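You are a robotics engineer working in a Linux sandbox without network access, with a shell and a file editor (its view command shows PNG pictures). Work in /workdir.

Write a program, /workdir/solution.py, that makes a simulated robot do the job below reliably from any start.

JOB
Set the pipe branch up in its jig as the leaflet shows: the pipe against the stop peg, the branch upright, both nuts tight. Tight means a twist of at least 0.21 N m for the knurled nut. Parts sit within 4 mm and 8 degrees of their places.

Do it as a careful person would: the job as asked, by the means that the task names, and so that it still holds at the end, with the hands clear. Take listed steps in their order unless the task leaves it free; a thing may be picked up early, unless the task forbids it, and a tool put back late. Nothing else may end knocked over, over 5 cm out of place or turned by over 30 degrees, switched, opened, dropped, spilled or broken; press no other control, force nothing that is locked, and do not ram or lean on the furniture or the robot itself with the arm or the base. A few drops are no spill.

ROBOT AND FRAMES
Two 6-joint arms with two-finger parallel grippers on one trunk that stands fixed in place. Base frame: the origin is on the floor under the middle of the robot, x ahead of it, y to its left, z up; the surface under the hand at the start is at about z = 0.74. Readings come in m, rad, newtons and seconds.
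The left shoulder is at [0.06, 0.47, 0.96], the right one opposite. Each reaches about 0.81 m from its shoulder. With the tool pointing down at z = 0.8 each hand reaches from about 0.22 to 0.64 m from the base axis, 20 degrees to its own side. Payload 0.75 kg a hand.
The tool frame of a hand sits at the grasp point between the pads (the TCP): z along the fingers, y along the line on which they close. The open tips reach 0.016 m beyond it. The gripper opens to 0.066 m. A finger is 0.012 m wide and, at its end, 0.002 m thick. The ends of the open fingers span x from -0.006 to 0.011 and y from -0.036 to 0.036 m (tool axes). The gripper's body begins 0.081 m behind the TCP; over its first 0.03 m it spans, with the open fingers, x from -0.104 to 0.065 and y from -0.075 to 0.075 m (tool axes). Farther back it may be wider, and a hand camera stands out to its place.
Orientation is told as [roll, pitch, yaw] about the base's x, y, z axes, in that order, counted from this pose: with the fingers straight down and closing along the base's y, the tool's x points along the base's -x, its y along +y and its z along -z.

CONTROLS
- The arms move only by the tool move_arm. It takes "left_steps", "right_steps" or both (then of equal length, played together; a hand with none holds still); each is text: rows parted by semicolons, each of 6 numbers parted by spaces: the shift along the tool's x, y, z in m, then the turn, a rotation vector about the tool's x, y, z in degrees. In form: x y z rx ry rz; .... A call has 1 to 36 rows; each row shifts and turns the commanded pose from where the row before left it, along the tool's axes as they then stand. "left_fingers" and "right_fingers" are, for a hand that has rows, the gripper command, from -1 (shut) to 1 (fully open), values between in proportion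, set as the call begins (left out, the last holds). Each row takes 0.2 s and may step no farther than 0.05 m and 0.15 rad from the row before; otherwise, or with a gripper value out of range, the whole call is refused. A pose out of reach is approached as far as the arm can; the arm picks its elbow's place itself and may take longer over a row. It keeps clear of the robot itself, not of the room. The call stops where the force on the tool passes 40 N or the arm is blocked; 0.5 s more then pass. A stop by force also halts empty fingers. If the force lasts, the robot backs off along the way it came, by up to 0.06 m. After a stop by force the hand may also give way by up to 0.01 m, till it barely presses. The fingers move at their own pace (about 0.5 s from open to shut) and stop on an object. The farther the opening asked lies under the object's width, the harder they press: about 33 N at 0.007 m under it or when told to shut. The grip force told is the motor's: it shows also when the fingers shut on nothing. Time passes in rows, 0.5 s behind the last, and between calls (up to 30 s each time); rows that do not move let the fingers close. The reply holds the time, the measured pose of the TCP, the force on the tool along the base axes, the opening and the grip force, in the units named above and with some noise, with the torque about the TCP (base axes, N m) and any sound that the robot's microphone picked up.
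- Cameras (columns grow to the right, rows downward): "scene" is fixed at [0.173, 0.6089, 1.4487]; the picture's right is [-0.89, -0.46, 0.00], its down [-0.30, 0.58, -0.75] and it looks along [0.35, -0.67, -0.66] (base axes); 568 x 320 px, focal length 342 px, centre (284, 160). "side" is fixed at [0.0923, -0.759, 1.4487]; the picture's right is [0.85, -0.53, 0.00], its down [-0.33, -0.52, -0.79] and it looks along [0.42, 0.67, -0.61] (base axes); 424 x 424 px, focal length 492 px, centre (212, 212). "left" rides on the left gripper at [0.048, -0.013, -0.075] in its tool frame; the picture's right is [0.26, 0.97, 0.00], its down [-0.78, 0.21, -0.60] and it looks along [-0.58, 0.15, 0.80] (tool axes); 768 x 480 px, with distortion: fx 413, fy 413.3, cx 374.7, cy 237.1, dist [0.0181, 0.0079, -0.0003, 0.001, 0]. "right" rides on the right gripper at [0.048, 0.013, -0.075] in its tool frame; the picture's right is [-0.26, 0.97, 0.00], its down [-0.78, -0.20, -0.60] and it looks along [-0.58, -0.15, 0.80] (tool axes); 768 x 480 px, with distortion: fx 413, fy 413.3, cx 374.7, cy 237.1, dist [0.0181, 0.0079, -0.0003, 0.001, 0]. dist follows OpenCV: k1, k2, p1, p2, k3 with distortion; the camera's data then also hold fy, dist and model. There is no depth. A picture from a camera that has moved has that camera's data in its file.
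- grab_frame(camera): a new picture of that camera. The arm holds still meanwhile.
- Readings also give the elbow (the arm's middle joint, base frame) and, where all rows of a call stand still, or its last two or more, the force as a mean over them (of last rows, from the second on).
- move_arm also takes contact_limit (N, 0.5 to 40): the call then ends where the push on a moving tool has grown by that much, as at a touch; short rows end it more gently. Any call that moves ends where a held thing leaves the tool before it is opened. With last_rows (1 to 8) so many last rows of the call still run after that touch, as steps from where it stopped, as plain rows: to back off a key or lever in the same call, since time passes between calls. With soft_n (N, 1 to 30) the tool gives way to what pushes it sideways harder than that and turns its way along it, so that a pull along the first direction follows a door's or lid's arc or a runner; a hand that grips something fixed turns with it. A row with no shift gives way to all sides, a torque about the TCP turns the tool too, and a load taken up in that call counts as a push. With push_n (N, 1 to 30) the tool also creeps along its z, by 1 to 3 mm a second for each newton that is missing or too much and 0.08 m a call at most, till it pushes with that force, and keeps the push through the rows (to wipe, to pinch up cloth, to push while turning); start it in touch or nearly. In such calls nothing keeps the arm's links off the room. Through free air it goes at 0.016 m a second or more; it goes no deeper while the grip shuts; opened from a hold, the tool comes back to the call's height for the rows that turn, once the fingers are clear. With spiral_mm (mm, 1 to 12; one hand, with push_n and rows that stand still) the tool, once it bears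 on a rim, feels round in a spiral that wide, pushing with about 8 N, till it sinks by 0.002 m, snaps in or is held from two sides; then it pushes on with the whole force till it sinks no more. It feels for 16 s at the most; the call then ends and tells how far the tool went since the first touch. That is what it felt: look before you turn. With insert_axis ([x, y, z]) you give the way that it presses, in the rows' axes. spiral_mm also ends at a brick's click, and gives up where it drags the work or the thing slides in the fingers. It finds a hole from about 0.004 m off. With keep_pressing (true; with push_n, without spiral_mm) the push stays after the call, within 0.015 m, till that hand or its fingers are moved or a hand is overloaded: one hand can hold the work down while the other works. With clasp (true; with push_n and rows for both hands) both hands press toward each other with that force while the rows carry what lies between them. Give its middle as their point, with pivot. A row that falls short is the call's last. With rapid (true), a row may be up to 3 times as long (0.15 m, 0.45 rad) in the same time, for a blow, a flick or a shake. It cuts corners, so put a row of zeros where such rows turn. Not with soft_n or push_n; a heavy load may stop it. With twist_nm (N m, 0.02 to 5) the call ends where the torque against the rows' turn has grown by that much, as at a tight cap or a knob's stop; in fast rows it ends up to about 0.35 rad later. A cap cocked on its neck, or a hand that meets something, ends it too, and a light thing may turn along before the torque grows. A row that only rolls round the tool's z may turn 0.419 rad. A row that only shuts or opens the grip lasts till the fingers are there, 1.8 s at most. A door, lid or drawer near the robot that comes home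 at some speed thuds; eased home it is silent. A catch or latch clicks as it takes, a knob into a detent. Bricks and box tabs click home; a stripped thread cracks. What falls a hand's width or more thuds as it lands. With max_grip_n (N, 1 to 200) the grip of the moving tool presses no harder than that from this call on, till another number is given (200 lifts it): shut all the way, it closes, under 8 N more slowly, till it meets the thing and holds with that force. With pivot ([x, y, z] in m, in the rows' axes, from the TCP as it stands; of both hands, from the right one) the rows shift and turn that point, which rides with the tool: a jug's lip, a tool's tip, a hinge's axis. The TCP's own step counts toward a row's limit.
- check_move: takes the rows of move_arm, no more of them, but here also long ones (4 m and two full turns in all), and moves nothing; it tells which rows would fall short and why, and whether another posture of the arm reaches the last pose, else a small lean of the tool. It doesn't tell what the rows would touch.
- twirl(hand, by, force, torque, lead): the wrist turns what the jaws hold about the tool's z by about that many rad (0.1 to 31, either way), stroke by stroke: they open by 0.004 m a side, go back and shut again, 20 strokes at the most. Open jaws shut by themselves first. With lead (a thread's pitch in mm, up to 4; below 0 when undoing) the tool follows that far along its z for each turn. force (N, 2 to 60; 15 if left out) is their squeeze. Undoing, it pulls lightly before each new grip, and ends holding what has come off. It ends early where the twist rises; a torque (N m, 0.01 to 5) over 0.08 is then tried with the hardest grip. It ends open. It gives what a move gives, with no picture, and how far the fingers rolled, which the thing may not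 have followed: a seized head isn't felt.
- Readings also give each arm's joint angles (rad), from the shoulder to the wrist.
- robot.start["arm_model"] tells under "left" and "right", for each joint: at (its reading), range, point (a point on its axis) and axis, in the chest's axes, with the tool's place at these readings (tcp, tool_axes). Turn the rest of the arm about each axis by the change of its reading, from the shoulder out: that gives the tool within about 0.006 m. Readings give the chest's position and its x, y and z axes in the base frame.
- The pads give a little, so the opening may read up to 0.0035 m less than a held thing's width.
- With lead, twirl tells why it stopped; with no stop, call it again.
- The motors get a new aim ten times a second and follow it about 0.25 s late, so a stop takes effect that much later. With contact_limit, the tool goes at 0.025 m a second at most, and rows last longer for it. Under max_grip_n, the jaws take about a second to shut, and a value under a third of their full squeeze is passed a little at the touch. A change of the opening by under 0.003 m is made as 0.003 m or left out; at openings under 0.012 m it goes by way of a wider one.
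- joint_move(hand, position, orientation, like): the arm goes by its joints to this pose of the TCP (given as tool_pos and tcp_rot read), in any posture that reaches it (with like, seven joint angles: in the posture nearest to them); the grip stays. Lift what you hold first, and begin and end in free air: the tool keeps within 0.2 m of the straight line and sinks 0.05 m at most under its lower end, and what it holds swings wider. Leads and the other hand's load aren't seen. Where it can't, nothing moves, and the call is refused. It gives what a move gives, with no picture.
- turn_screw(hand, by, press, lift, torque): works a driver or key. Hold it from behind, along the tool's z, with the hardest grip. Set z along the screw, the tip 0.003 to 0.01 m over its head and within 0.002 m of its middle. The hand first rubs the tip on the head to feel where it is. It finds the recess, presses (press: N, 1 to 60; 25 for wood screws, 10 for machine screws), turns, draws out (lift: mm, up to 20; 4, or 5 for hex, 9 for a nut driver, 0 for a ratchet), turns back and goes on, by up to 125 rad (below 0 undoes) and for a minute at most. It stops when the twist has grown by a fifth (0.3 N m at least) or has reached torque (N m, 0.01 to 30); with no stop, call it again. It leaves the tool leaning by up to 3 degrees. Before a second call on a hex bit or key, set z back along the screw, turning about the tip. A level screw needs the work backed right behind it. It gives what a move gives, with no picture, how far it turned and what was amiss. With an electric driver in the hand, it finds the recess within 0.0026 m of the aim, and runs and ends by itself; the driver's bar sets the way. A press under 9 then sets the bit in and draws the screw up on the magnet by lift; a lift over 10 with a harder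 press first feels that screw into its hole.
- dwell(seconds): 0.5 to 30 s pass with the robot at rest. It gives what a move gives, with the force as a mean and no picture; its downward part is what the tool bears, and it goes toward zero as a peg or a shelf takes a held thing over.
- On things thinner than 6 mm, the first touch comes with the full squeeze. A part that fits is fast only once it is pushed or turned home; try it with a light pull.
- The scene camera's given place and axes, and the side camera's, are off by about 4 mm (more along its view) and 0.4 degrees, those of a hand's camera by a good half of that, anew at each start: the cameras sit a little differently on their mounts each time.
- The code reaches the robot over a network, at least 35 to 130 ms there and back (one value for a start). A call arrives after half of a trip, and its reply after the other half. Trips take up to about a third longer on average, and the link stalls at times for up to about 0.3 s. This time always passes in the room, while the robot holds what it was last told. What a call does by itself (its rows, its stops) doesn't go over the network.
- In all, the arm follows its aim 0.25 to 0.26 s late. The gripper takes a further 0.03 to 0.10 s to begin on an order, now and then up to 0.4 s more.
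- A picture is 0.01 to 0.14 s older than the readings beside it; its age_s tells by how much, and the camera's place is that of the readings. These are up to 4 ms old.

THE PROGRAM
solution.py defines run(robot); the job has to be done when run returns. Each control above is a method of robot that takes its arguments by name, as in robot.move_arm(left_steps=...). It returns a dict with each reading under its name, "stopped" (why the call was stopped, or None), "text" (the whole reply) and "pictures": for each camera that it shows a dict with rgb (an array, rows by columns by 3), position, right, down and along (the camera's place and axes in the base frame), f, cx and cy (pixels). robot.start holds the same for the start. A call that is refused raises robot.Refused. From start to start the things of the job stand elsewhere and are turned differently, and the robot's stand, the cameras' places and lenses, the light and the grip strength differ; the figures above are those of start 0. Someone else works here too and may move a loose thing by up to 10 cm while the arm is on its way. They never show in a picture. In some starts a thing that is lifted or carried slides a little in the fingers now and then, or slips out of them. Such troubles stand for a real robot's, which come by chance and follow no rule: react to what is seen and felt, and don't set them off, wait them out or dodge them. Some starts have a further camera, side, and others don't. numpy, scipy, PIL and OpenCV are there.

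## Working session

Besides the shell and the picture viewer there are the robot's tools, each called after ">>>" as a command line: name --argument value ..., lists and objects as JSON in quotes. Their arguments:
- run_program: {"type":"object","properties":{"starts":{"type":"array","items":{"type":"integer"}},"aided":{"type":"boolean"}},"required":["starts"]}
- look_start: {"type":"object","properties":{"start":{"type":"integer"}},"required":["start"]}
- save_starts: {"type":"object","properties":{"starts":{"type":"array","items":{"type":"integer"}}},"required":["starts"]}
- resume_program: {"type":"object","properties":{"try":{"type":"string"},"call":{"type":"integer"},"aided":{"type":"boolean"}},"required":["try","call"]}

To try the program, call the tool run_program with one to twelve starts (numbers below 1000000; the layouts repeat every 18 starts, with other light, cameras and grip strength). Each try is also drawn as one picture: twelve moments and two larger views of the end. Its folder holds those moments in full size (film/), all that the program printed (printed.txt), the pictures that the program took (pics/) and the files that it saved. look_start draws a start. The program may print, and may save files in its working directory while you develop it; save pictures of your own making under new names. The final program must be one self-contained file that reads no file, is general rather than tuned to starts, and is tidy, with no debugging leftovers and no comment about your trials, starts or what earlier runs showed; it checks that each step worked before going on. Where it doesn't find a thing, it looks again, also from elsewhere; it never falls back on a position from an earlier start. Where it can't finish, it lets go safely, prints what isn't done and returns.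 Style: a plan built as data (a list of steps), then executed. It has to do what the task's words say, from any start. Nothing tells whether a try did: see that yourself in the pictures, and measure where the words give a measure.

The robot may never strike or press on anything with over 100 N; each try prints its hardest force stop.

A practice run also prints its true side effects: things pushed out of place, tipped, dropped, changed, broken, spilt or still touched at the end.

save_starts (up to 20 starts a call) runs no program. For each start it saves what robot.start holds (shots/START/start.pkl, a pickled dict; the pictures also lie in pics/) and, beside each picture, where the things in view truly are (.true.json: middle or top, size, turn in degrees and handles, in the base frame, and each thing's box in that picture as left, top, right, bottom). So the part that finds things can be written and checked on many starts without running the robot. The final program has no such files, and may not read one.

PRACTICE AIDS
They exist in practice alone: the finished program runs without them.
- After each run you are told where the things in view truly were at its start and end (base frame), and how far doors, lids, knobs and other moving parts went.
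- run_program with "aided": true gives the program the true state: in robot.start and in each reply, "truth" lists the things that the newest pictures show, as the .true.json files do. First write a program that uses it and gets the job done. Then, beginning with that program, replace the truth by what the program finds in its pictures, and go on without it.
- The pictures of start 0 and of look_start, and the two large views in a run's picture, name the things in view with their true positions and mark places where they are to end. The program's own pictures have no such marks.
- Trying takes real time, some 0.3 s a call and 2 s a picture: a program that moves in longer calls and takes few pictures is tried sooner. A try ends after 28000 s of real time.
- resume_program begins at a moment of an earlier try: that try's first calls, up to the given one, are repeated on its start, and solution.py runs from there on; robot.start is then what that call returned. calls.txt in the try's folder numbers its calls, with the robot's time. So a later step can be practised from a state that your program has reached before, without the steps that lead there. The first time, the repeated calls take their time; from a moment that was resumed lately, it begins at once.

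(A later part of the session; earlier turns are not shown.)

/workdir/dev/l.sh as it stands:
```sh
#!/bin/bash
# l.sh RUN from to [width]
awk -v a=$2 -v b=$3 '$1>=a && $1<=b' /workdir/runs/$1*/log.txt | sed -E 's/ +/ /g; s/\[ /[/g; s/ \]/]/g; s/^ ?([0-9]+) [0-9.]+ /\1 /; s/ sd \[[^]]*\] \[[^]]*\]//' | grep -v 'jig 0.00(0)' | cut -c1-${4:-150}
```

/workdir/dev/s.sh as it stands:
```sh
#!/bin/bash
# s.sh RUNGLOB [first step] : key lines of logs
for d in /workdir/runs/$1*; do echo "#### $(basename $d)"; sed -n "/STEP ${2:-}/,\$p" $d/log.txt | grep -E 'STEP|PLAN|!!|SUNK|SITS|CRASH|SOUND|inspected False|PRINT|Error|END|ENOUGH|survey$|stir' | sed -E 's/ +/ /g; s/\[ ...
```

```bash
cd /workdir; dev/s.sh 028_start12; dev/s.sh 028_start15 4; dev/s.sh 028_start8 7; dev/s.sh 028_start4 7
```

```text
#### 028_start12
33 STEP 0 right vee block
38 PLAN right final c0.8 w24 [203.8 -451.8 14.4] tilt15 roll-0 > [-17. -98. 31.] tilt15 roll0
63 SUNK [-0.6 0.3 -0.3] Fz 6.0
68 SITS True [-0.4 -98.1 16.1] h0.3 l0.3 T[0. -98. 33.] yaw 90.0 tilt 0
68 STEP 1 left vee block
72 PLAN left final c0.9 w52 [-159.5 -86.8 23.5] tilt22 roll-0 > [-0. 98. 40.] tilt22 roll0
112 SUNK [-0.3 0. 0.4] Fz 5.7
117 SITS True [-0.4 97.8 16. ] h179.8 l0.4 T[0. 98. 33.] yaw 90.0 tilt 0
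117 STEP 2 stop peg
121 PLAN left final c5.6 w16 [8. 258.7 51.8] tilt52 roll0 > [-0. -128.6 54. ] tilt52 roll0
182 stir 2.0 -> [2.9 -130.9 57.2] tilt51 roll1 lag [-6.5 6. -25.8] F [-1.8 5.1 16. ] w 15.0
183 stir 3.0 -> [1.3 -130.9 50.9] tilt51 roll1 lag [-5.6 5.5 -20.6] F [1.6 -1.1 13.9] w 15.0
183 SUNK [-0.1 -0.7 -0.8] Fz 13.9
195 SITS False [-2.2 -126.2 6.5] h-0.1 l2.2 T[-8. -118. 40.] yaw 87.0 tilt 30
199 inspected False [-1.8 -119.5 6.5] h-0.1 l2.2 T[-8. -118. 40.] yaw 87.0 tilt 30
209 inspected False [-2.8 -120.8 0. ] h0.0 l0.0 T[-8. -118. 40.] yaw 87.0 tilt 30
213 inspected False [-0.2 -113.6 62. ] h0.0 l180.0 T[-8. -118. 40.] yaw 87.0 tilt 30
213 survey
247 inspected False [53.2 -475.6 8.3] h0.5 l90.0 T[10. -540. 14.] yaw -90.0 tilt 0
251 inspected False [50.6 -476.5 8. ] h1.6 l90.0 T[10. -540. 14.] yaw -90.0 tilt 0
255 inspected False [39.5 -483.8 62. ] h0.0 l180.0 T[10. -540. 14.] yaw -90.0 tilt 0
255 survey
289 inspected False [52. -531.2 8. ] h-0.9 l89.9 T[10. -540. 14.] yaw -90.0 tilt 0
293 inspected False [51.9 -475.3 8. ] h0.6 l90.0 T[10. -540. 14.] yaw -90.0 tilt 0
297 inspected False [53.6 -471.5 8.3] h0.3 l89.9 T[10. -540. 14.] yaw -90.0 tilt 0
297 CRASH Traceback (most recent call last):
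 297  450.9  real 456 s, cpu 50 s
#### 028_start15
282 STEP 4 saddle
286 PLAN right final c0.2 w34 [-132.4 0.4 18.3] tilt0 roll-0 > [0. -0.5 89.3] tilt0 roll0
303 !! creep: something is in the way of the right hand
313 SUNK [1.4 0.1 0.7] Fz 6.3
321 PLAN right final c0.2 w34 [-131.2 0.9 18.7] tilt0 roll-0 > [0. -0.5 89.3] tilt0 roll0
339 !! creep: something is in the way of the right hand
349 SUNK [-0.6 0.1 0. ] Fz 13.5
357 PLAN right final c0.2 w34 [-131.9 1.8 18.4] tilt0 roll-0 > [-0. -0.5 89.3] tilt0 roll0
377 !! creep: something is in the way of the right hand
386 SUNK [0.1 1. 0.8] Fz 9.9
393 PLAN right final c0.3 w34 [-131.4 3.1 18.6] tilt0 roll-0 > [0. -0.5 89.3] tilt0 roll0
409 !! creep: something is in the way of the right hand
418 SUNK [0.2 0.9 1.1] Fz 5.9
426 PLAN right final c0.3 w34 [-130.6 3.4 19.3] tilt1 roll-0 > [0. -0.5 89.3] tilt0 roll0
443 !! creep: something is in the way of the right hand
456 SUNK [0.3 -0.8 -0.3] Fz 6.5
464 PLAN right final c0.3 w34 [-129.9 3.8 18.8] tilt0 roll0 > [0. -0.5 89.3] tilt0 roll0
480 !! creep: something is in the way of the right hand
489 SUNK [0.4 0.4 0.9] Fz 6.1
496 PLAN right final c0.3 w34 [-129.5 4.4 18.8] tilt0 roll-0 > [-0. -0.5 89.3] tilt0 roll0
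512 !! creep: something is in the way of the right hand
523 SUNK [0.8 0.2 -0. ] Fz 10.4
531 PLAN right final c0.3 w34 [-129.1 5.5 18.5] tilt0 roll0 > [-0. -0.5 89.3] tilt0 roll0
547 !! creep: something is in the way of the right hand
558 SUNK [0.1 0.6 0.9] Fz 6.2
566 PLAN right final c0.5 w34 [-129.4 5.4 19. ] tilt0 roll-0 > [0. -0.5 89.3] tilt0 roll0
583 !! creep: something is in the way of the right hand
593 SUNK [-0.6 -0. 0.3] Fz 6.6
601 PLAN right final c0.5 w34 [-130.2 5.7 18.7] tilt0 roll-0 > [0. -0.5 89.3] tilt0 roll0
613 CRASH Traceback (most recent call last):
 if D.n > D.limit: raise RuntimeError('budget')
RuntimeError: budget
 613  912.4  real 977 s, cpu 83 s
#### 028_start8
381 STEP 7 right nut
385 PLAN right final c1.3 w30 [-193.6 76.3 13.3] tilt30 roll-0 > [36.1 -60. 101.6] tilt30 roll0
440 SUNK [-0.5 -1.3 1.3] Fz 5.9
538 SITS True [36. -60.2 89.2] h0.0 l0.3 T[36. -60. 97.] yaw -112.0 tilt 0
538 STEP 8 left nut
543 PLAN left final c1.9 w30 [-31.3 369.5 13.4] tilt30 roll0 > [36.1 60. 101.6] tilt30 roll0
597 SUNK [-0.5 3.9 11.3] Fz 12.2
638 SUNK [-0.9 3. 10.8] Fz 10.5
687 SUNK [-0.8 5.2 11.5] Fz 7.5
689 !! insert: the left nut does not go into its place
703 SUNK [0.1 0.8 0.3] Fz 5.6
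711 PLAN left final c1.9 w30 [-29.7 371.3 14. ] tilt30 roll0 > [36.1 60. 101.6] tilt30 roll0
723 !! glide: the left arm was stopped: stopped in row 7 (left hand): the held thing left the tool
731 inspected False [-47.2 366.4 37.7] h0.1 l1.1 T[-29. 372. 8.] yaw 46.0 tilt 0
741 PLAN left final c3.1 w30 [-29.1 371.6 13.4] tilt30 roll-0 > [36.1 60. 101.6] tilt30 roll0
793 SUNK [-1.2 -1. 2. ] Fz 6.4
869 CRASH Traceback (most recent call last):
 if D.n > D.limit: raise RuntimeError('budget')
RuntimeError: budget
 869 1653.6  real 1661 s, cpu 82 s
#### 028_start4
456 STEP 7 right nut
460 PLAN none
460 !! swivel: no hand can take the nut to its place
464 PLAN none
464 !! swivel: no hand can take the nut to its place
468 PLAN none
468 !! swivel: no hand can take the nut to its place
472 PLAN none
472 !! swivel: no hand can take the nut to its place
476 PLAN none
476 !! swivel: no hand can take the nut to its place
480 PLAN none
480 !! swivel: no hand can take the nut to its place
484 PLAN none
484 !! swivel: no hand can take the nut to its place
488 PLAN none
488 !! swivel: no hand can take the nut to its place
492 PLAN none
492 !! swivel: no hand can take the nut to its place
496 PLAN none
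496 !! swivel: no hand can take the nut to its place
500 PLAN none
500 !! swivel: no hand can take the nut to its place
504 PLAN none
504 !! swivel: no hand can take the nut to its place
508 PLAN none
508 !! swivel: no hand can take the nut to its place
512 PLAN none
512 !! swivel: no hand can take the nut to its place
512 CRASH Traceback (most recent call last):
 512  788.0  real 785 s, cpu 95 s
```

```bash
cd /workdir; dev/l.sh 028_start12 140 199 170
```

```text
140 inch (-1 1 0 2 3 -2)>(0 1 0 -5 2 2) [1.6 -131. 69.2] tilt52 roll1 lag [1.6 -2.8 11.2] F [-1.6 5. 0.8] w 15.0
140 crept 0.6 4.0
140 SINK
141 inch (0 3 0 0 0 0)>(0 4 -2 12 7 -12) [0.8 -130.2 65.7] tilt51 roll1 lag [2.2 -3.6 12.7] F [-4.1 7.4 1.4] w 15.0
142 inch (0 3 0 0 0 0)>(0 2 0 -7 0 7) [1.1 -129.8 64.5] tilt51 roll1 lag [1.5 -3.4 10.8] F [-2.1 4.3 1.7] w 15.0
143 inch (0 3 0 0 0 0)>(0 0 -2 5 -3 -11) [1. -130.9 65.7] tilt51 roll1 lag [1.1 -2.6 8.7] F [-2.1 6.3 3.8] w 15.0
144 inch (-1 3 0 3 3 -3)>(-2 0 0 2 -4 2) [2.1 -130.7 66.1] tilt52 roll1 lag [0.8 -1.8 6.4] F [0.3 -1.7 2.8] w 15.0
145 inch (1 3 0 3 5 -2)>(0 0 -2 3 4 -7) [2.2 -130.6 66.4] tilt51 roll1 lag [-0. -0.9 3.5] F [-1.3 3.6 5.] w 15.0
146 inch (1 3 0 1 4 -1)>(0 0 2 0 -2 5) [1.9 -130.6 65.8] tilt51 roll1 lag [-0.8 -0.3 1.] F [-1.2 -1.4 4.6] w 15.0
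147 inch (0 3 0 2 4 -2)>(0 1 -3 9 7 -16) [1.6 -130.2 65.1] tilt51 roll1 lag [-1.2 0.2 -1.4] F [0.2 1. 6.9] w 15.0
148 inch (-2 -1 0 7 3 -8)>(0 -1 0 0 0 0) [1.7 -130.4 65.8] tilt51 roll1 lag [-0.2 1.4 -1.5] F [1.8 -1.3 7.7] w 15.0
149 inch (2 -2 0 2 8 -1)>(2 1 -2 -7 9 11) [1.2 -129.9 65.] tilt51 roll1 lag [-1.6 0.8 -1.3] F [0.1 -0.9 6.5] w 15.0
150 inch (3 0 0 -6 -1 7)>(0 0 0 -5 1 5) [1.5 -129.6 65.] tilt51 roll1 lag [-2.8 -0.1 -1.4] F [-0.2 0.8 6.8] w 15.0
151 inch (1 2 0 -9 -10 10)>(2 0 -2 -4 0 5) [0.8 -130.7 66.1] tilt51 roll1 lag [-2.7 -1.3 -1.5] F [-4.1 7.8 7.] w 15.0
152 inch (-2 2 0 -5 -11 4)>(-2 2 0 7 -7 -8) [1.4 -130.9 65.3] tilt51 roll1 lag [-1.3 -1.2 -1.5] F [-1.9 4.1 5.4] w 15.0
153 inch (0 3 0 0 0 0)>(0 0 0 2 -3 -2) [1.2 -131.5 65.7] tilt51 roll1 lag [-1.7 -0.4 -3.5] F [-2.7 5.9 7.] w 15.0
154 inch (-3 0 0 5 -2 -7)>(-2 2 0 -2 -5 2) [2.4 -131.1 64.9] tilt52 roll1 lag [-0.1 1. -3.6] F [-1.2 1.2 7.7] w 15.0
155 inch (-2 -3 0 12 11 -13)>(0 -2 2 -8 -4 8) [2.8 -131.4 66.4] tilt52 roll1 lag [0.1 2.7 -3.6] F [0.7 -1. 9.4] w 15.0
156 inch (2 -3 0 9 15 -8)>(0 0 -4 17 18 -17) [2.2 -129.9 65.1] tilt51 roll1 lag [-1.1 2.3 -2.9] F [0.6 2.3 10.7] w 15.0
157 inch (4 -1 0 -3 6 5)>(0 0 0 4 1 3) [2. -129.8 64.8] tilt51 roll1 lag [-3. 1.4 -2.8] F [1.9 -4.3 8.8] w 15.0
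158 inch (3 2 0 -13 -9 14)>(2 0 -3 -4 7 2) [1.4 -130. 65.3] tilt51 roll1 lag [-3.6 -0.7 -3.] F [-2.1 4.4 9.1] w 15.0
159 inch (-1 4 0 -11 -18 11)>(0 2 5 -12 -15 9) [1.4 -130.8 64.1] tilt51 roll1 lag [-2.5 -0.9 -3.] F [0.1 2.5 6.2] w 15.0
160 inch (-5 2 0 -0 -12 -2)>(0 0 -2 3 -2 -2) [1.4 -131.6 65.1] tilt51 roll1 lag [-0.4 -0.5 -3.] F [-3.2 4.3 7.8] w 15.0
161 inch (-4 -2 0 13 6 -16)>(-2 0 0 6 -4 -5) [2.2 -131.6 65.5] tilt52 roll1 lag [1.2 1.5 -3.] F [-2.9 3.7 6.1] w 15.0
162 inch (-0 -4 0 16 20 -17)>(0 0 -1 12 11 -14) [1.6 -130.4 64.] tilt51 roll1 lag [0.3 2.7 -2.3] F [-1.6 0.6 10.1] w 15.0
163 inch (4 -3 0 4 17 -2)>(2 -4 1 5 16 -4) [0.3 -129.2 64.1] tilt50 roll1 lag [-1. 1.4 -2.] F [-0.2 0.2 10.] w 15.0
164 inch (5 1 0 -11 -1 14)>(2 -1 0 -7 3 7) [-0.4 -129.5 64.7] tilt50 roll1 lag [-3. -0.4 -2.1] F [2. -2.1 8.] w 15.0
165 inch (2 4 0 -17 -20 18)>(0 0 6 -17 -12 14) [0.1 -129.7 64.3] tilt51 roll0 lag [-3.4 -2.3 -2.2] F [-2.5 7.3 7.8] w 15.0
166 inch (-4 4 0 -9 -22 8)>(-2 5 0 -13 -25 16) [1.6 -131.8 64.5] tilt52 roll1 lag [-1.7 -1. -2.3] F [-0.3 0.3 5.4] w 15.0
167 inch (0 3 0 0 0 0)>(0 2 0 -1 -5 2) [1.4 -132.3 63.7] tilt52 roll1 lag [-2.3 -0.4 -4.3] F [-1.1 5.3 8.4] w 15.0
168 inch (-6 1 0 9 -5 -12)>(-2 0 -2 12 2 -12) [2.1 -131.8 63.9] tilt52 roll1 lag [0.8 1.2 -4.2] F [-2.2 5.4 7.3] w 15.0
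169 inch (-3 -4 0 23 18 -25)>(-2 0 -5 17 10 -21) [2.9 -130.9 64.2] tilt51 roll1 lag [1.2 3.2 -3.7] F [-2.9 3.6 9.5] w 15.0
170 inch (3 -6 0 16 27 -14)>(0 0 -4 16 20 -11) [2.3 -129. 62.6] tilt50 roll1 lag [-0.6 3.3 -3.1] F [0.6 -0.8 10.1] w 15.0
171 inch (4 4 0 -22 -18 24)>(4 0 0 -14 1 12) [0.8 -130.1 63.] tilt51 roll1 lag [-1.7 -0. -3.4] F [-1.3 3.5 7.3] w 15.0
172 inch (-0 8 -2 -6 -5 6)>(0 0 2 -7 -1 7) [1.1 -129.7 62.5] tilt51 roll1 lag [-1.7 0.3 -7.5] F [-0.6 0.7 7.9] w 15.0
173 inch (-0 8 -2 -6 -5 6)>(0 1 -4 -5 -6 2) [1.8 -131.1 64.5] tilt51 roll1 lag [-2.4 1.2 -11.5] F [-2.6 7.1 12.6] w 15.0
174 inch (0 0 0 6 8 -6)>(0 2 0 -5 -3 7) [2. -131.2 63.6] tilt51 roll1 lag [-3.2 2.5 -12.6] F [-1.2 2.1 12.] w 15.0
175 inch (0 0 0 9 12 -9)>(-2 -2 2 8 -2 -7) [2.6 -130.8 64.2] tilt51 roll1 lag [-4.1 3.9 -14.2] F [2.8 -6. 11.8] w 15.0
176 inch (1 0 0 6 11 -5)>(0 0 -2 14 7 -19) [1.8 -130.5 63.6] tilt51 roll1 lag [-4.3 4.1 -15.4] F [0.5 1. 13.7] w 15.0
177 inch (0 0 0 3 5 -3)>(2 -1 0 2 9 2) [0.6 -130.1 63.1] tilt50 roll1 lag [-4.7 3.9 -15.6] F [0.6 -0.7 13.8] w 15.0
178 inch (-0 8 -2 -6 -5 6)>(0 0 -1 2 7 1) [0.6 -129.2 62.5] tilt50 roll1 lag [-4.3 3.8 -19.6] F [-0.1 0.9 14.] w 15.0
179 inch (-0 8 -2 -5 -5 6)>(0 1 0 -9 -7 7) [1.1 -129.9 63.] tilt50 roll1 lag [-4.6 4.5 -23.4] F [-0.8 1. 13.7] w 15.0
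180 inch (-0 8 -2 -6 -5 6)>(2 2 0 -12 -7 9) [0.5 -131.3 62.9] tilt51 roll1 lag [-5.2 5. -27.4] F [-2.5 3.9 15.6] w 15.0
181 inch (-0 8 -2 -6 -5 6)>(-2 9 -9 -4 -2 5) [2.3 -131.1 60.7] tilt51 roll1 lag [-6.3 6.2 -30.6] F [-2.3 5.5 16.2] w 15.0
182 stir 2.0 -> [2.9 -130.9 57.2] tilt51 roll1 lag [-6.5 6. -25.8] F [-1.8 5.1 16.] w 15.0
183 stir 3.0 -> [1.3 -130.9 50.9] tilt51 roll1 lag [-5.6 5.5 -20.6] F [1.6 -1.1 13.9] w 15.0
183 SUNK [-0.1 -0.7 -0.8] Fz 13.9
184 [184] jig 0.68(241) step [0.5 -1. 0.3] [0. -0. 0.]
184 [184] stop peg 0.20(99) step [0.9 -0.5 0.2] [-0.6 -0.9 0.] -> [-1.2 -130.3 1.3] h-0.2 l0.9
185 [185] jig 0.69(240) step [-0.1 -0.1 0.] [0. -0. 0.]
185 [185] stop peg 0.31(116) step [0.7 1.4 7.3] [0.8 -1. -0.2] -> [-0.5 -129.1 8.1] h-0.4 l1.5
185 load True [-0.5 -129.1 8.1] h-0.4 l1.5 | truth stop peg [-1. -131. 47.] err [0.4 1. -7.9] yaw 101.0 tilt 4
185 LET_GO
186 inch (-0 -34 -0 -0 -0 -0)>(2 -9 18 -11 4 11) [-1. -129.3 49.5] tilt50 roll1 lag [-1.3 -0.4 4.8] F [3. -8.2 6.4] w 15.0
187 fingers 0.03 -> [-2.5 -126.9 44.1] tilt49 roll1 lag [0.2 -3.2 10.3] F [0.9 -1.6 0.9] w 29.9
188 glide to [-18.5 -110.7 63.6] tilt49 roll1 -> [-17.5 -111.5 65.8] tilt49 roll1 lag [2. -7.7 40.] F [3.9 -7.5 -3.3] w 29.9
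189 glide to [-33.5 -95.3 95.3] tilt49 roll1 -> [-32.8 -95.3 97.6] tilt50 roll1 lag [0.9 -6.8 37.1] F [3.9 -7. -2.2] w 29.9
190 [190] jig 0.69(365) step [-0.4 -1.1 -0.1] [0.1 0.1 -0.]
190 [190] stop peg 0.03(106) step [0.3 0.1 0.2] [-0.7 -0.4 0.] -> [-2.2 -126.2 6.5] h-0.1 l2.2
191 go left [-220.5 485.8 351.5] tilt0 roll-0 -> [-221. 486.7 351.4] tilt0 roll0 lag [-3.6 -0.3 3.] F [3.4 -0.2 1.8] w 29.9 q [-0.1 -29.5 110.2 -2.6 101.4 -1.2]
192 go right [-61.8 -118.8 136.7] tilt8 roll0 -> [-61.7 -118.9 136.4] tilt8 roll0 lag [2.8 5.3 6.6] F [-3.8 -3.4 -0.5] w 65.8 q [46.6 26.9 85.9 -5.5 60.2 50.9]
193 [193] jig 0.62(388) step [-1. 0.2 0.1] [-0.1 0. 0.]
194 go right [-30.3 -183.3 136.7] tilt8 roll0 -> [-30.8 -183.7 137.8] tilt8 roll-0 lag [3.7 0.6 19.3] F [4.9 2.9 -0.5] w 65.8 q [34.2 22.8 92.3 6.2 56.5 -36.7]
195 [195] jig 0.64(741) step [-0.3 -0.7 -0.1] [-0. 0.1 0.]
195 [193] stop peg 0.15(80) step [0.7 4. -0.1] [0.8 0.1 0.] -> [0. -128.6 2.] h0.0 l0.0
195 [195] stop peg 0.09(80) step [0.9 0.9 0.1] [0.1 0.1 -0.] -> [0. -128.6 2.] h0.0 l0.0
195 [193] stop peg 0.16(83) step [0. 2.8 0.1] [0. 0.2 0.7] -> [-2.2 -126.2 6.5] h-0.1 l2.2
195 [195] stop peg 0.10(82) step [0.5 -2.6 -0.2] [0.3 0.2 0.7] -> [-2.2 -126.2 6.5] h-0.1 l2.2
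195 SITS False [-2.2 -126.2 6.5] h-0.1 l2.2 | truth stop peg [-8. -118. 40.] err [5.8 -9.4 -2.5] yaw 87.0 tilt 30
195 inspect stop peg [-2.2 -126.2 6.5] h-0.1 l2.2
196 go right [-73.7 -116. 189.6] tilt8 roll0 -> [-73.5 -115.4 192.4] tilt8 roll0 lag [1.6 2.2 23.7] F [0.3 2. -1.3] w 65.8 q [48. 22.2 82.2 -5.3 68.5 51.2]
197 [197] jig 0.60(370) step [-0.6 0. 0.1] [-0. 0. 0.]
198 go right [-37.3 -190.7 189.6] tilt8 roll0 -> [-35.6 -191.6 191.6] tilt8 roll-0 lag [-0. 0.6 17.8] F [3.1 2. -0.7] w 65.8 q [33.6 17.4 89.7 6.2 64.3 -36.8]
199 [199] jig 0.63(658) step [0. -0.8 -0.4] [-0. 0. -0.]
199 [197] stop peg 0.15(65) step [0.5 2.6 -0.1] [0.7 -0.2 -0.6] -> [-2.2 -126.2 6.5] h-0.1 l2.2
199 [199] stop peg 0.17(65) step [1.8 -2.6 0.2] [-0.3 -0.2 -0.7] -> [-2.2 -126.2 6.5] h-0.1 l2.2
199 [197] stop peg 0.14(65) step [-3.8 0.5 -0.3] [0.4 -0.3 -1.1] -> [-5. -119.2 6.5] h-0.1 l2.2
199 [199] stop peg 0.16(69) step [2.2 -1.5 -0.1] [0.1 0.5 1.7] -> [-5. -119.2 6.5] h-0.1 l2.2
199 [197] stop peg 0.09(65) step [0.8 -0.5 0.3] [-0. 0.3 1.1] -> [-1.8 -119.5 6.5] h-0.1 l2.2
199 [199] stop peg 0.16(69) step [-1. -1.1 -0.2] [0.1 0.5 1.6] -> [-1.8 -119.5 6.5] h-0.1 l2.2
199 inspected False [-1.8 -119.5 6.5] h-0.1 l2.2 | truth stop peg [-8. -118. 40.] err [6.2 -2.7 -2.5] yaw 87.0 tilt 30
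```

```bash
cd /workdir; dev/l.sh 028_start15 294 304 170; dev/l.sh 028_start15 332 339 170
```

```text
294 glide to [-131.8 0.4 58.4] tilt0 roll-0 -> [-132.3 0.1 57.2] tilt0 roll0 lag [7.4 7.8 24.8] F [-0.1 1.1 -3.9] w 33.3
295 [295] jig 0.84(141) step [0.6 -0.5 0.] [-0. -0.1 -0.1]
295 [295] saddle 0.63(443) step [0.2 -0.6 0.3] [0. -0.4 0.3] -> [-131.8 -0.1 38.1] h1.3 l0.4
295 load True [-131.8 -0.1 38.1] h1.3 l0.4 | truth branch saddle [-132. 0. 53.] err [0.3 -0. 0.4] yaw -175.0 tilt 0
295 INSERT
295 BRING
296 go right [1.1 -0.4 123.4] tilt0 roll0 -> [0.8 -1.8 123.4] tilt0 roll0 lag [2.3 0.1 3.5] F [0.7 0.8 0.6] w 33.3 q [40.2 45.7 54.7 0.3 81. 40.]
297 [297] jig 0.63(153) step [-0.6 0.2 -0.] [0. 0.1 0.]
297 [297] saddle 0.61(443) step [0. -0. -0.] [0. 0. 0.] -> [0.1 -1.8 104.1] h-89.9 l0.1
297 load True [0.1 -1.8 104.1] h-89.9 l0.1 | truth branch saddle [0. -1. 120.] err [0.1 -0.8 -0.6] yaw 94.0 tilt 0
298 hover 12 over [1.1 -0.4 88.4] tilt0 roll0 -> [3.8 0.6 100.1] tilt2 roll1 lag [1.1 1. 3.7] F [1.3 0.6 1.1] w 33.3 miss 1 -2 3 1 -3 -5
299 [299] jig 0.63(68) step [0.4 0. -0.5] [-0. -0. -0.]
299 [299] saddle 0.62(443) step [0. 0. -0.] [0. -0. 0.1] -> [3.2 0.4 81.6] h-90.3 l1.1
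299 load True [3.2 0.4 81.6] h-90.3 l1.1 | truth branch saddle [3. 1. 97.] err [0. -0.8 -0.1] yaw 93.0 tilt 1
300 inch (2 11 0 0 -0 -3)>(1 0 9 -0 -10 -7) [3.2 0.3 97.9] tilt1 roll1 lag [-0.5 1.4 0.5] F [-3.6 -2.9 6.9] w 33.3
301 inch (0 8 0 0 0 0)>(0 0 -2 0 0 2) [3.7 0.7 98.4] tilt2 roll1 lag [-1.2 0.7 -3.9] F [-4.5 -4.6 8.4] w 33.3
302 inch (1 9 0 -0 2 1)>(0 2 -3 -2 5 0) [3.6 0.1 98.1] tilt1 roll1 lag [-2.9 0.3 -8.8] F [-6.2 -5.7 12.] w 33.3
303 inch (2 8 0 -0 -0 2)>(-2 0 1 0 -4 2) [4.7 -0.4 97.8] tilt2 roll1 lag [-4.9 0.8 -13.] F [-1.2 -2.9 17.] w 33.3
303 !! creep: something is in the way of the right hand
303 !! bring: something is in the way of the right hand
303 !! insert: something is in the way of the right hand
303 FREE_HAND
304 fingers None -> [4.6 -0.4 98.1] tilt1 roll1 lag [-4.9 0.8 -13.] F [-2.1 -4. 15.] w 33.3
332 fingers 0 -> [-131.5 -0. 17.1] tilt0 roll0 lag [3.1 2. 3.3] F [-0.9 0.1 4.9] w 33.3
333 glide to [-131.5 -0. 57.1] tilt0 roll0 -> [-131.6 -0.8 55.5] tilt0 roll0 lag [7.8 9.1 25.7] F [-0.7 -0.3 -4.1] w 33.3
334 [334] jig 0.86(124) step [0.2 -0. 0.1] [-0. -0. -0.]
334 [334] saddle 0.58(442) step [0.2 -0.1 0.6] [-0.2 0.1 0.3] -> [-132. -0.8 37.9] h3.9 l0.9
334 load True [-132. -0.8 37.9] h3.9 l0.9 | truth branch saddle [-132. -1. 53.] err [0.2 0.3 0.2] yaw -174.0 tilt 1
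334 INSERT
334 BRING
335 go right [0.3 -0.2 121.1] tilt0 roll-0 -> [0.6 -1.9 118.1] tilt0 roll-0 lag [2.3 0.2 6.] F [-1.6 -2.4 -0.1] w 33.3 q [40.5 46.7 53.9 -0.1 81.4 10.6]
336 [336] jig 0.60(406) step [-0.4 -1.3 -1.2] [-0.1 0. -0.1]
336 [336] saddle 0.61(441) step [-0. -0.1 0.1] [0.1 0.2 0.5] -> [0.9 -0.7 102.5] h-89.9 l0.3
336 load True [0.9 -0.7 102.5] h-89.9 l0.3 | truth branch saddle [1. -1. 117.] err [-0.2 0.3 0.8] yaw 92.0 tilt 0
337 hover 12 over [0.4 -0.1 86.] tilt0 roll-0 -> [2.9 0.3 97.7] tilt1 roll-0 lag [1.8 1.1 3.5] F [1.3 0.5 0.4] w 33.3 miss 1 -0 -1 2 -1 -4
338 [338] jig 0.58(365) step [-0.2 0.3 -0.1] [0.1 0. 0.]
338 [338] saddle 0.60(442) step [0. 0. -0.] [-0. -0. 0.1] -> [3. 0.3 80.6] h-90.2 l1.0
338 load True [3. 0.3 80.6] h-90.2 l1.0 | truth branch saddle [3. 0. 95.] err [-0.3 0.2 0.9] yaw 91.0 tilt 1
339 inch (1 10 0 3 -0 -3)>(-0 -2 6 -1 -5 1) [3. 0.1 96.4] tilt1 roll-0 lag [0.3 1. -0.5] F [1.1 0.7 13.8] w 33.3
339 !! creep: something is in the way of the right hand
339 !! bring: something is in the way of the right hand
339 !! insert: something is in the way of the right hand
339 FREE_HAND
```

```bash
cd /workdir; for s in 0 2 7 8 4 15; do echo "## $s"; sed -n "/STEP 4/,/STEP 5/p" runs/028_start$s/log.txt | grep -E "inspected|SITS|!! creep|load True" | sed -E 's/ +/ /g; s/\[ /[/g' | cut -c1-170 | head -14; done
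```

```text
## 0
 249 357.7 inspected True [-80. -57.5 -1.4] h99.1 l0.2 | truth branch saddle [-81. -58. 15.] err [0.9 0.5 -1.1] yaw -84.0 tilt 0
 261 373.4 load True [-82.4 -57.9 37.9] h96.6 l0.4 | truth branch saddle [-82. -58. 53.] err [-0.3 0.1 0.2] yaw -84.0 tilt 1
 263 375.9 load True [-1.1 -1. 103.4] h89.9 l0.6 | truth branch saddle [-1. -1. 119.] err [-0. -0.1 -0.3] yaw -94.0 tilt 0
 265 377.1 load True [1.6 1.8 80.8] h89.8 l1.0 | truth branch saddle [1. 2. 96.] err [0.4 -0.4 0.1] yaw -93.0 tilt 1
 268 381.8 !! creep: something is in the way of the right hand
 272 389.2 load True [-81.1 -56.7 32.7] h99.4 l0.5 | truth branch saddle [-81. -57. 48.] err [0. 0.3 0. ] yaw -84.0 tilt 1
 274 390.4 load True [-78.1 -54.1 9. ] h99.0 l1.0 | truth branch saddle [-78. -54. 24.] err [-0.2 -0.4 0.3] yaw -84.0 tilt 1
 287 408.4 inspected True [-78.2 -56.9 -1.2] h97.9 l0.5 | truth branch saddle [-79. -57. 15.] err [0.7 -0. -0.9] yaw -84.0 tilt 0
 300 432.8 inspected False [-78.9 -56.9 -0.9] h-162.1 l0.4 | truth branch saddle [-86. 30. 15.] err [7.1 -87. -0.6] yaw -79.0 tilt 0
 310 449.5 inspected True [-85.4 30.1 -1.1] h99.6 l0.2 | truth branch saddle [-86. 30. 15.] err [0.5 0.1 -0.8] yaw -79.0 tilt 0
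 321 464.2 load True [-84.4 29.4 38.3] h100.0 l0.1 | truth branch saddle [-84. 30. 54.] err [-0.5 -0.6 -0.4] yaw -78.0 tilt 0
 323 466.7 load True [-1.4 -1.7 101.8] h90.1 l0.7 | truth branch saddle [-1. -2. 117.] err [-0.3 0.3 0.1] yaw -88.0 tilt 1
 325 467.9 load True [2.8 -0.4 81.2] h89.8 l0.8 | truth branch saddle [3. -1. 97.] err [-0.3 0.4 -0.5] yaw -89.0 tilt 1
 330 472.8 load True [-0.2 -0.2 70.8] h90.0 l0.3 | truth branch saddle [0. 0. 86.] err [-0.2 -0.3 0.1] yaw -89.0 tilt 0
## 2
 240 357.3 inspected True [-111.6 11.9 -0.4] h147.3 l0.2 | truth branch saddle [-112. 12. 15.] err [0.4 -0.1 -0.1] yaw -28.0 tilt 0
 253 372.4 load True [-111.8 9.5 39.9] h152.6 l0.9 | truth branch saddle [-112. 10. 55.] err [0.3 -0.3 0.2] yaw -28.0 tilt 1
 255 376.2 load True [-0.1 -2.1 102.7] h90.3 l0.3 | truth branch saddle [0. -2. 118.] err [-0.1 0. 0. ] yaw -90.0 tilt 0
 257 377.3 load True [2. -0. 80.5] h90.1 l0.8 | truth branch saddle [2. -0. 96.] err [-0.1 -0.1 -0.2] yaw -91.0 tilt 1
 262 384.8 !! creep: something is in the way of the right hand
 266 393.6 load True [-114.4 11.7 32.2] h147.4 l1.6 | truth branch saddle [-114. 12. 47.] err [-0.2 0.1 0.5] yaw -33.0 tilt 2
 268 394.7 load True [-110.1 14.8 9.2] h147.5 l0.6 | truth branch saddle [-110. 15. 24.] err [-0.3 -0.3 0.5] yaw -33.0 tilt 1
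 281 416.0 inspected True [-111.6 12.9 -0.2] h146.7 l0.1 | truth branch saddle [-112. 13. 15.] err [0.4 -0.1 0.1] yaw -34.0 tilt 0
 295 438.5 load True [-114.2 15.1 36.6] h144.4 l0.5 | truth branch saddle [-114. 15. 52.] err [-0. 0.1 -0.1] yaw -34.0 tilt 0
 297 442.0 load True [-0.4 -0.2 102.5] h89.8 l0.3 | truth branch saddle [-1. -0. 118.] err [0.7 -0.2 -0.2] yaw -88.0 tilt 0
 299 443.2 load True [0.8 -1.4 80.2] h89.7 l0.8 | truth branch saddle [0. -1. 96.] err [0.7 -0.2 -0.5] yaw -89.0 tilt 1
 307 451.0 load True [0.1 -1.9 70.5] h90.0 l0.1 | truth branch saddle [0. -2. 86.] err [0.1 0. -0.2] yaw -88.0 tilt 0
 312 460.0 SITS True [0.4 -2. 70.1] h90.0 l0.2 | truth branch saddle [0. -2. 86.] err [0.3 -0. -0.6] yaw -88.0 tilt 0
## 7
 246 372.9 inspected True [130.1 157.3 -1.4] h-19.5 l0.3 | truth branch saddle [130. 158. 15.] err [0.2 -0.7 -1.1] yaw 156.0 tilt 0
 258 391.5 load True [127.9 157.1 35.4] h-18.8 l0.1 | truth branch saddle [128. 157. 51.] err [-0.1 0.1 -0.3] yaw 156.0 tilt 0
 261 402.6 load True [-0.1 -0.6 103.8] h-89.9 l0.4 | truth branch saddle [0. 0. 119.] err [-0.1 -0.7 0.1] yaw 85.0 tilt 1
 263 403.7 load True [1.9 -4.1 81.6] h-90.0 l0.9 | truth branch saddle [2. -3. 97.] err [-0.2 -0.9 -0.1] yaw 85.0 tilt 1
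 268 411.5 !! creep: something is in the way of the left hand
 273 427.9 load True [129.7 157.9 33.1] h-19.6 l0.4 | truth branch saddle [130. 158. 48.] err [-0.3 0. 0.4] yaw 156.0 tilt 1
 275 428.9 load True [134.9 154.7 10.1] h-19.1 l1.1 | truth branch saddle [135. 155. 26.] err [-0.2 -0.1 -0.6] yaw 156.0 tilt 0
 291 453.6 inspected True [132.4 157.5 -1.6] h-22.3 l0.3 | truth branch saddle [132. 157. 15.] err [0.4 0.5 -1.3] yaw 156.0 tilt 0
 301 466.6 load True [129.2 160.8 34.4] h-25.3 l1.1 | truth branch saddle [130. 160. 51.] err [-0.6 0.7 -1.3] yaw 157.0 tilt 1
 303 470.8 load True [-0.9 1.1 103.5] h-90.0 l0.3 | truth branch saddle [-1. 1. 119.] err [0.1 -0. -0.2] yaw 92.0 tilt 0
 305 471.9 load True [1.7 -2.8 81.2] h-90.0 l0.8 | truth branch saddle [1. -3. 97.] err [0.5 0.3 -0.5] yaw 92.0 tilt 1
 311 480.8 !! creep: something is in the way of the left hand
 315 490.4 load True [132.7 157.8 32.6] h-22.0 l0.4 | truth branch saddle [134. 157. 49.] err [-1.2 0.8 -1.1] yaw 159.0 tilt 0
 317 491.4 load True [134. 156.1 7.9] h-22.0 l0.3 | truth branch saddle [135. 156. 25.] err [-1. 0.2 -1.8] yaw 159.0 tilt 0
## 8
 214 309.1 inspected True [-124.4 236. -0.4] h146.9 l0.2 | truth branch saddle [-124. 236. 15.] err [-0.3 -0. -0.1] yaw -29.0 tilt 0
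 225 322.1 load True [-127.7 236.3 39.7] h148.8 l0.5 | truth branch saddle [-127. 236. 55.] err [-0.6 0.2 0. ] yaw -29.0 tilt 0
 227 325.5 load True [-1.4 -1.1 102. ] h90.2 l0.5 | truth branch saddle [-1. -1. 118.] err [-0.3 -0.2 -0.7] yaw -88.0 tilt 0
 229 326.6 load True [2. -2.9 80.4] h89.9 l0.8 | truth branch saddle [1. -3. 96.] err [0.9 0.3 -0.3] yaw -88.0 tilt 1
 236 333.4 load True [0.4 -2.1 70.5] h89.7 l0.5 | truth branch saddle [0. -2. 86.] err [0.4 0.1 -0.2] yaw -88.0 tilt 0
 240 341.2 SITS True [0.6 -2.4 69.8] h89.7 l0.2 | truth branch saddle [0. -2. 86.] err [0.6 -0.3 -0.9] yaw -88.0 tilt 0
## 4
 261 380.8 inspected True [-0.7 225.9 -0.5] h62.3 l0.3 | truth branch saddle [-1. 227. 15.] err [0.3 -1. -0.2] yaw -113.0 tilt 0
 272 395.3 load True [-1.6 228.8 38.3] h62.9 l0.7 | truth branch saddle [-2. 229. 54.] err [0.6 -0.3 -0.4] yaw -113.0 tilt 0
 274 399.0 load True [-1.5 0.6 103.1] h90.3 l0.2 | truth branch saddle [-2. -0. 119.] err [0.5 0.6 -0.6] yaw -86.0 tilt 0
 276 400.1 load True [1.6 -1.7 79.9] h90.2 l0.9 | truth branch saddle [1. -2. 95.] err [0.4 0.4 0.2] yaw -86.0 tilt 1
 282 405.8 load True [0.1 -1.3 70.6] h90.2 l0.1 | truth branch saddle [0. -1. 86.] err [0.1 -0.3 -0.1] yaw -86.0 tilt 0
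 286 412.3 SITS True [0.2 -1.3 70.5] h90.1 l0.2 | truth branch saddle [0. -1. 86.] err [0.2 -0.3 -0.2] yaw -86.0 tilt 0
## 15
 286 425.0 inspected True [-132.3 0.4 -0.7] h2.1 l0.2 | truth branch saddle [-132. 0. 15.] err [-0.4 0.4 -0.4] yaw -175.0 tilt 0
 295 436.1 load True [-131.8 -0.1 38.1] h1.3 l0.4 | truth branch saddle [-132. 0. 53.] err [0.3 -0. 0.4] yaw -175.0 tilt 0
 297 440.3 load True [0.1 -1.8 104.1] h-89.9 l0.1 | truth branch saddle [0. -1. 120.] err [0.1 -0.8 -0.6] yaw 94.0 tilt 0
 299 441.4 load True [3.2 0.4 81.6] h-90.3 l1.1 | truth branch saddle [3. 1. 97.] err [0. -0.8 -0.1] yaw 93.0 tilt 1
 303 447.6 !! creep: something is in the way of the right hand
 307 456.7 load True [-132.7 2.7 34.3] h2.3 l1.2 | truth branch saddle [-133. 3. 49.] err [0.4 -0. 0.6] yaw -174.0 tilt 2
 309 457.8 load True [-129.2 5.1 9.8] h2.3 l0.8 | truth branch saddle [-129. 5. 25.] err [-0.3 -0. 0.1] yaw -174.0 tilt 1
 321 476.8 inspected True [-131.1 0.9 -0.3] h2.6 l0.3 | truth branch saddle [-131. 1. 15.] err [-0.2 -0.1 -0. ] yaw -174.0 tilt 0
 334 491.6 load True [-132. -0.8 37.9] h3.9 l0.9 | truth branch saddle [-132. -1. 53.] err [0.2 0.3 0.2] yaw -174.0 tilt 1
 336 496.1 load True [0.9 -0.7 102.5] h-89.9 l0.3 | truth branch saddle [1. -1. 117.] err [-0.2 0.3 0.8] yaw 92.0 tilt 0
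 338 497.1 load True [3. 0.3 80.6] h-90.2 l1.0 | truth branch saddle [3. 0. 95.] err [-0.3 0.2 0.9] yaw 91.0 tilt 1
 339 498.9 !! creep: something is in the way of the right hand
 343 507.6 load True [-129.3 1.8 32.7] h3.0 l0.2 | truth branch saddle [-130. 2. 48.] err [0.7 -0.2 0. ] yaw -176.0 tilt 0
 345 508.7 load True [-127. 5.8 10.1] h3.1 l1.5 | truth branch saddle [-128. 5. 25.] err [0.6 0.5 0.4] yaw -176.0 tilt 2
```

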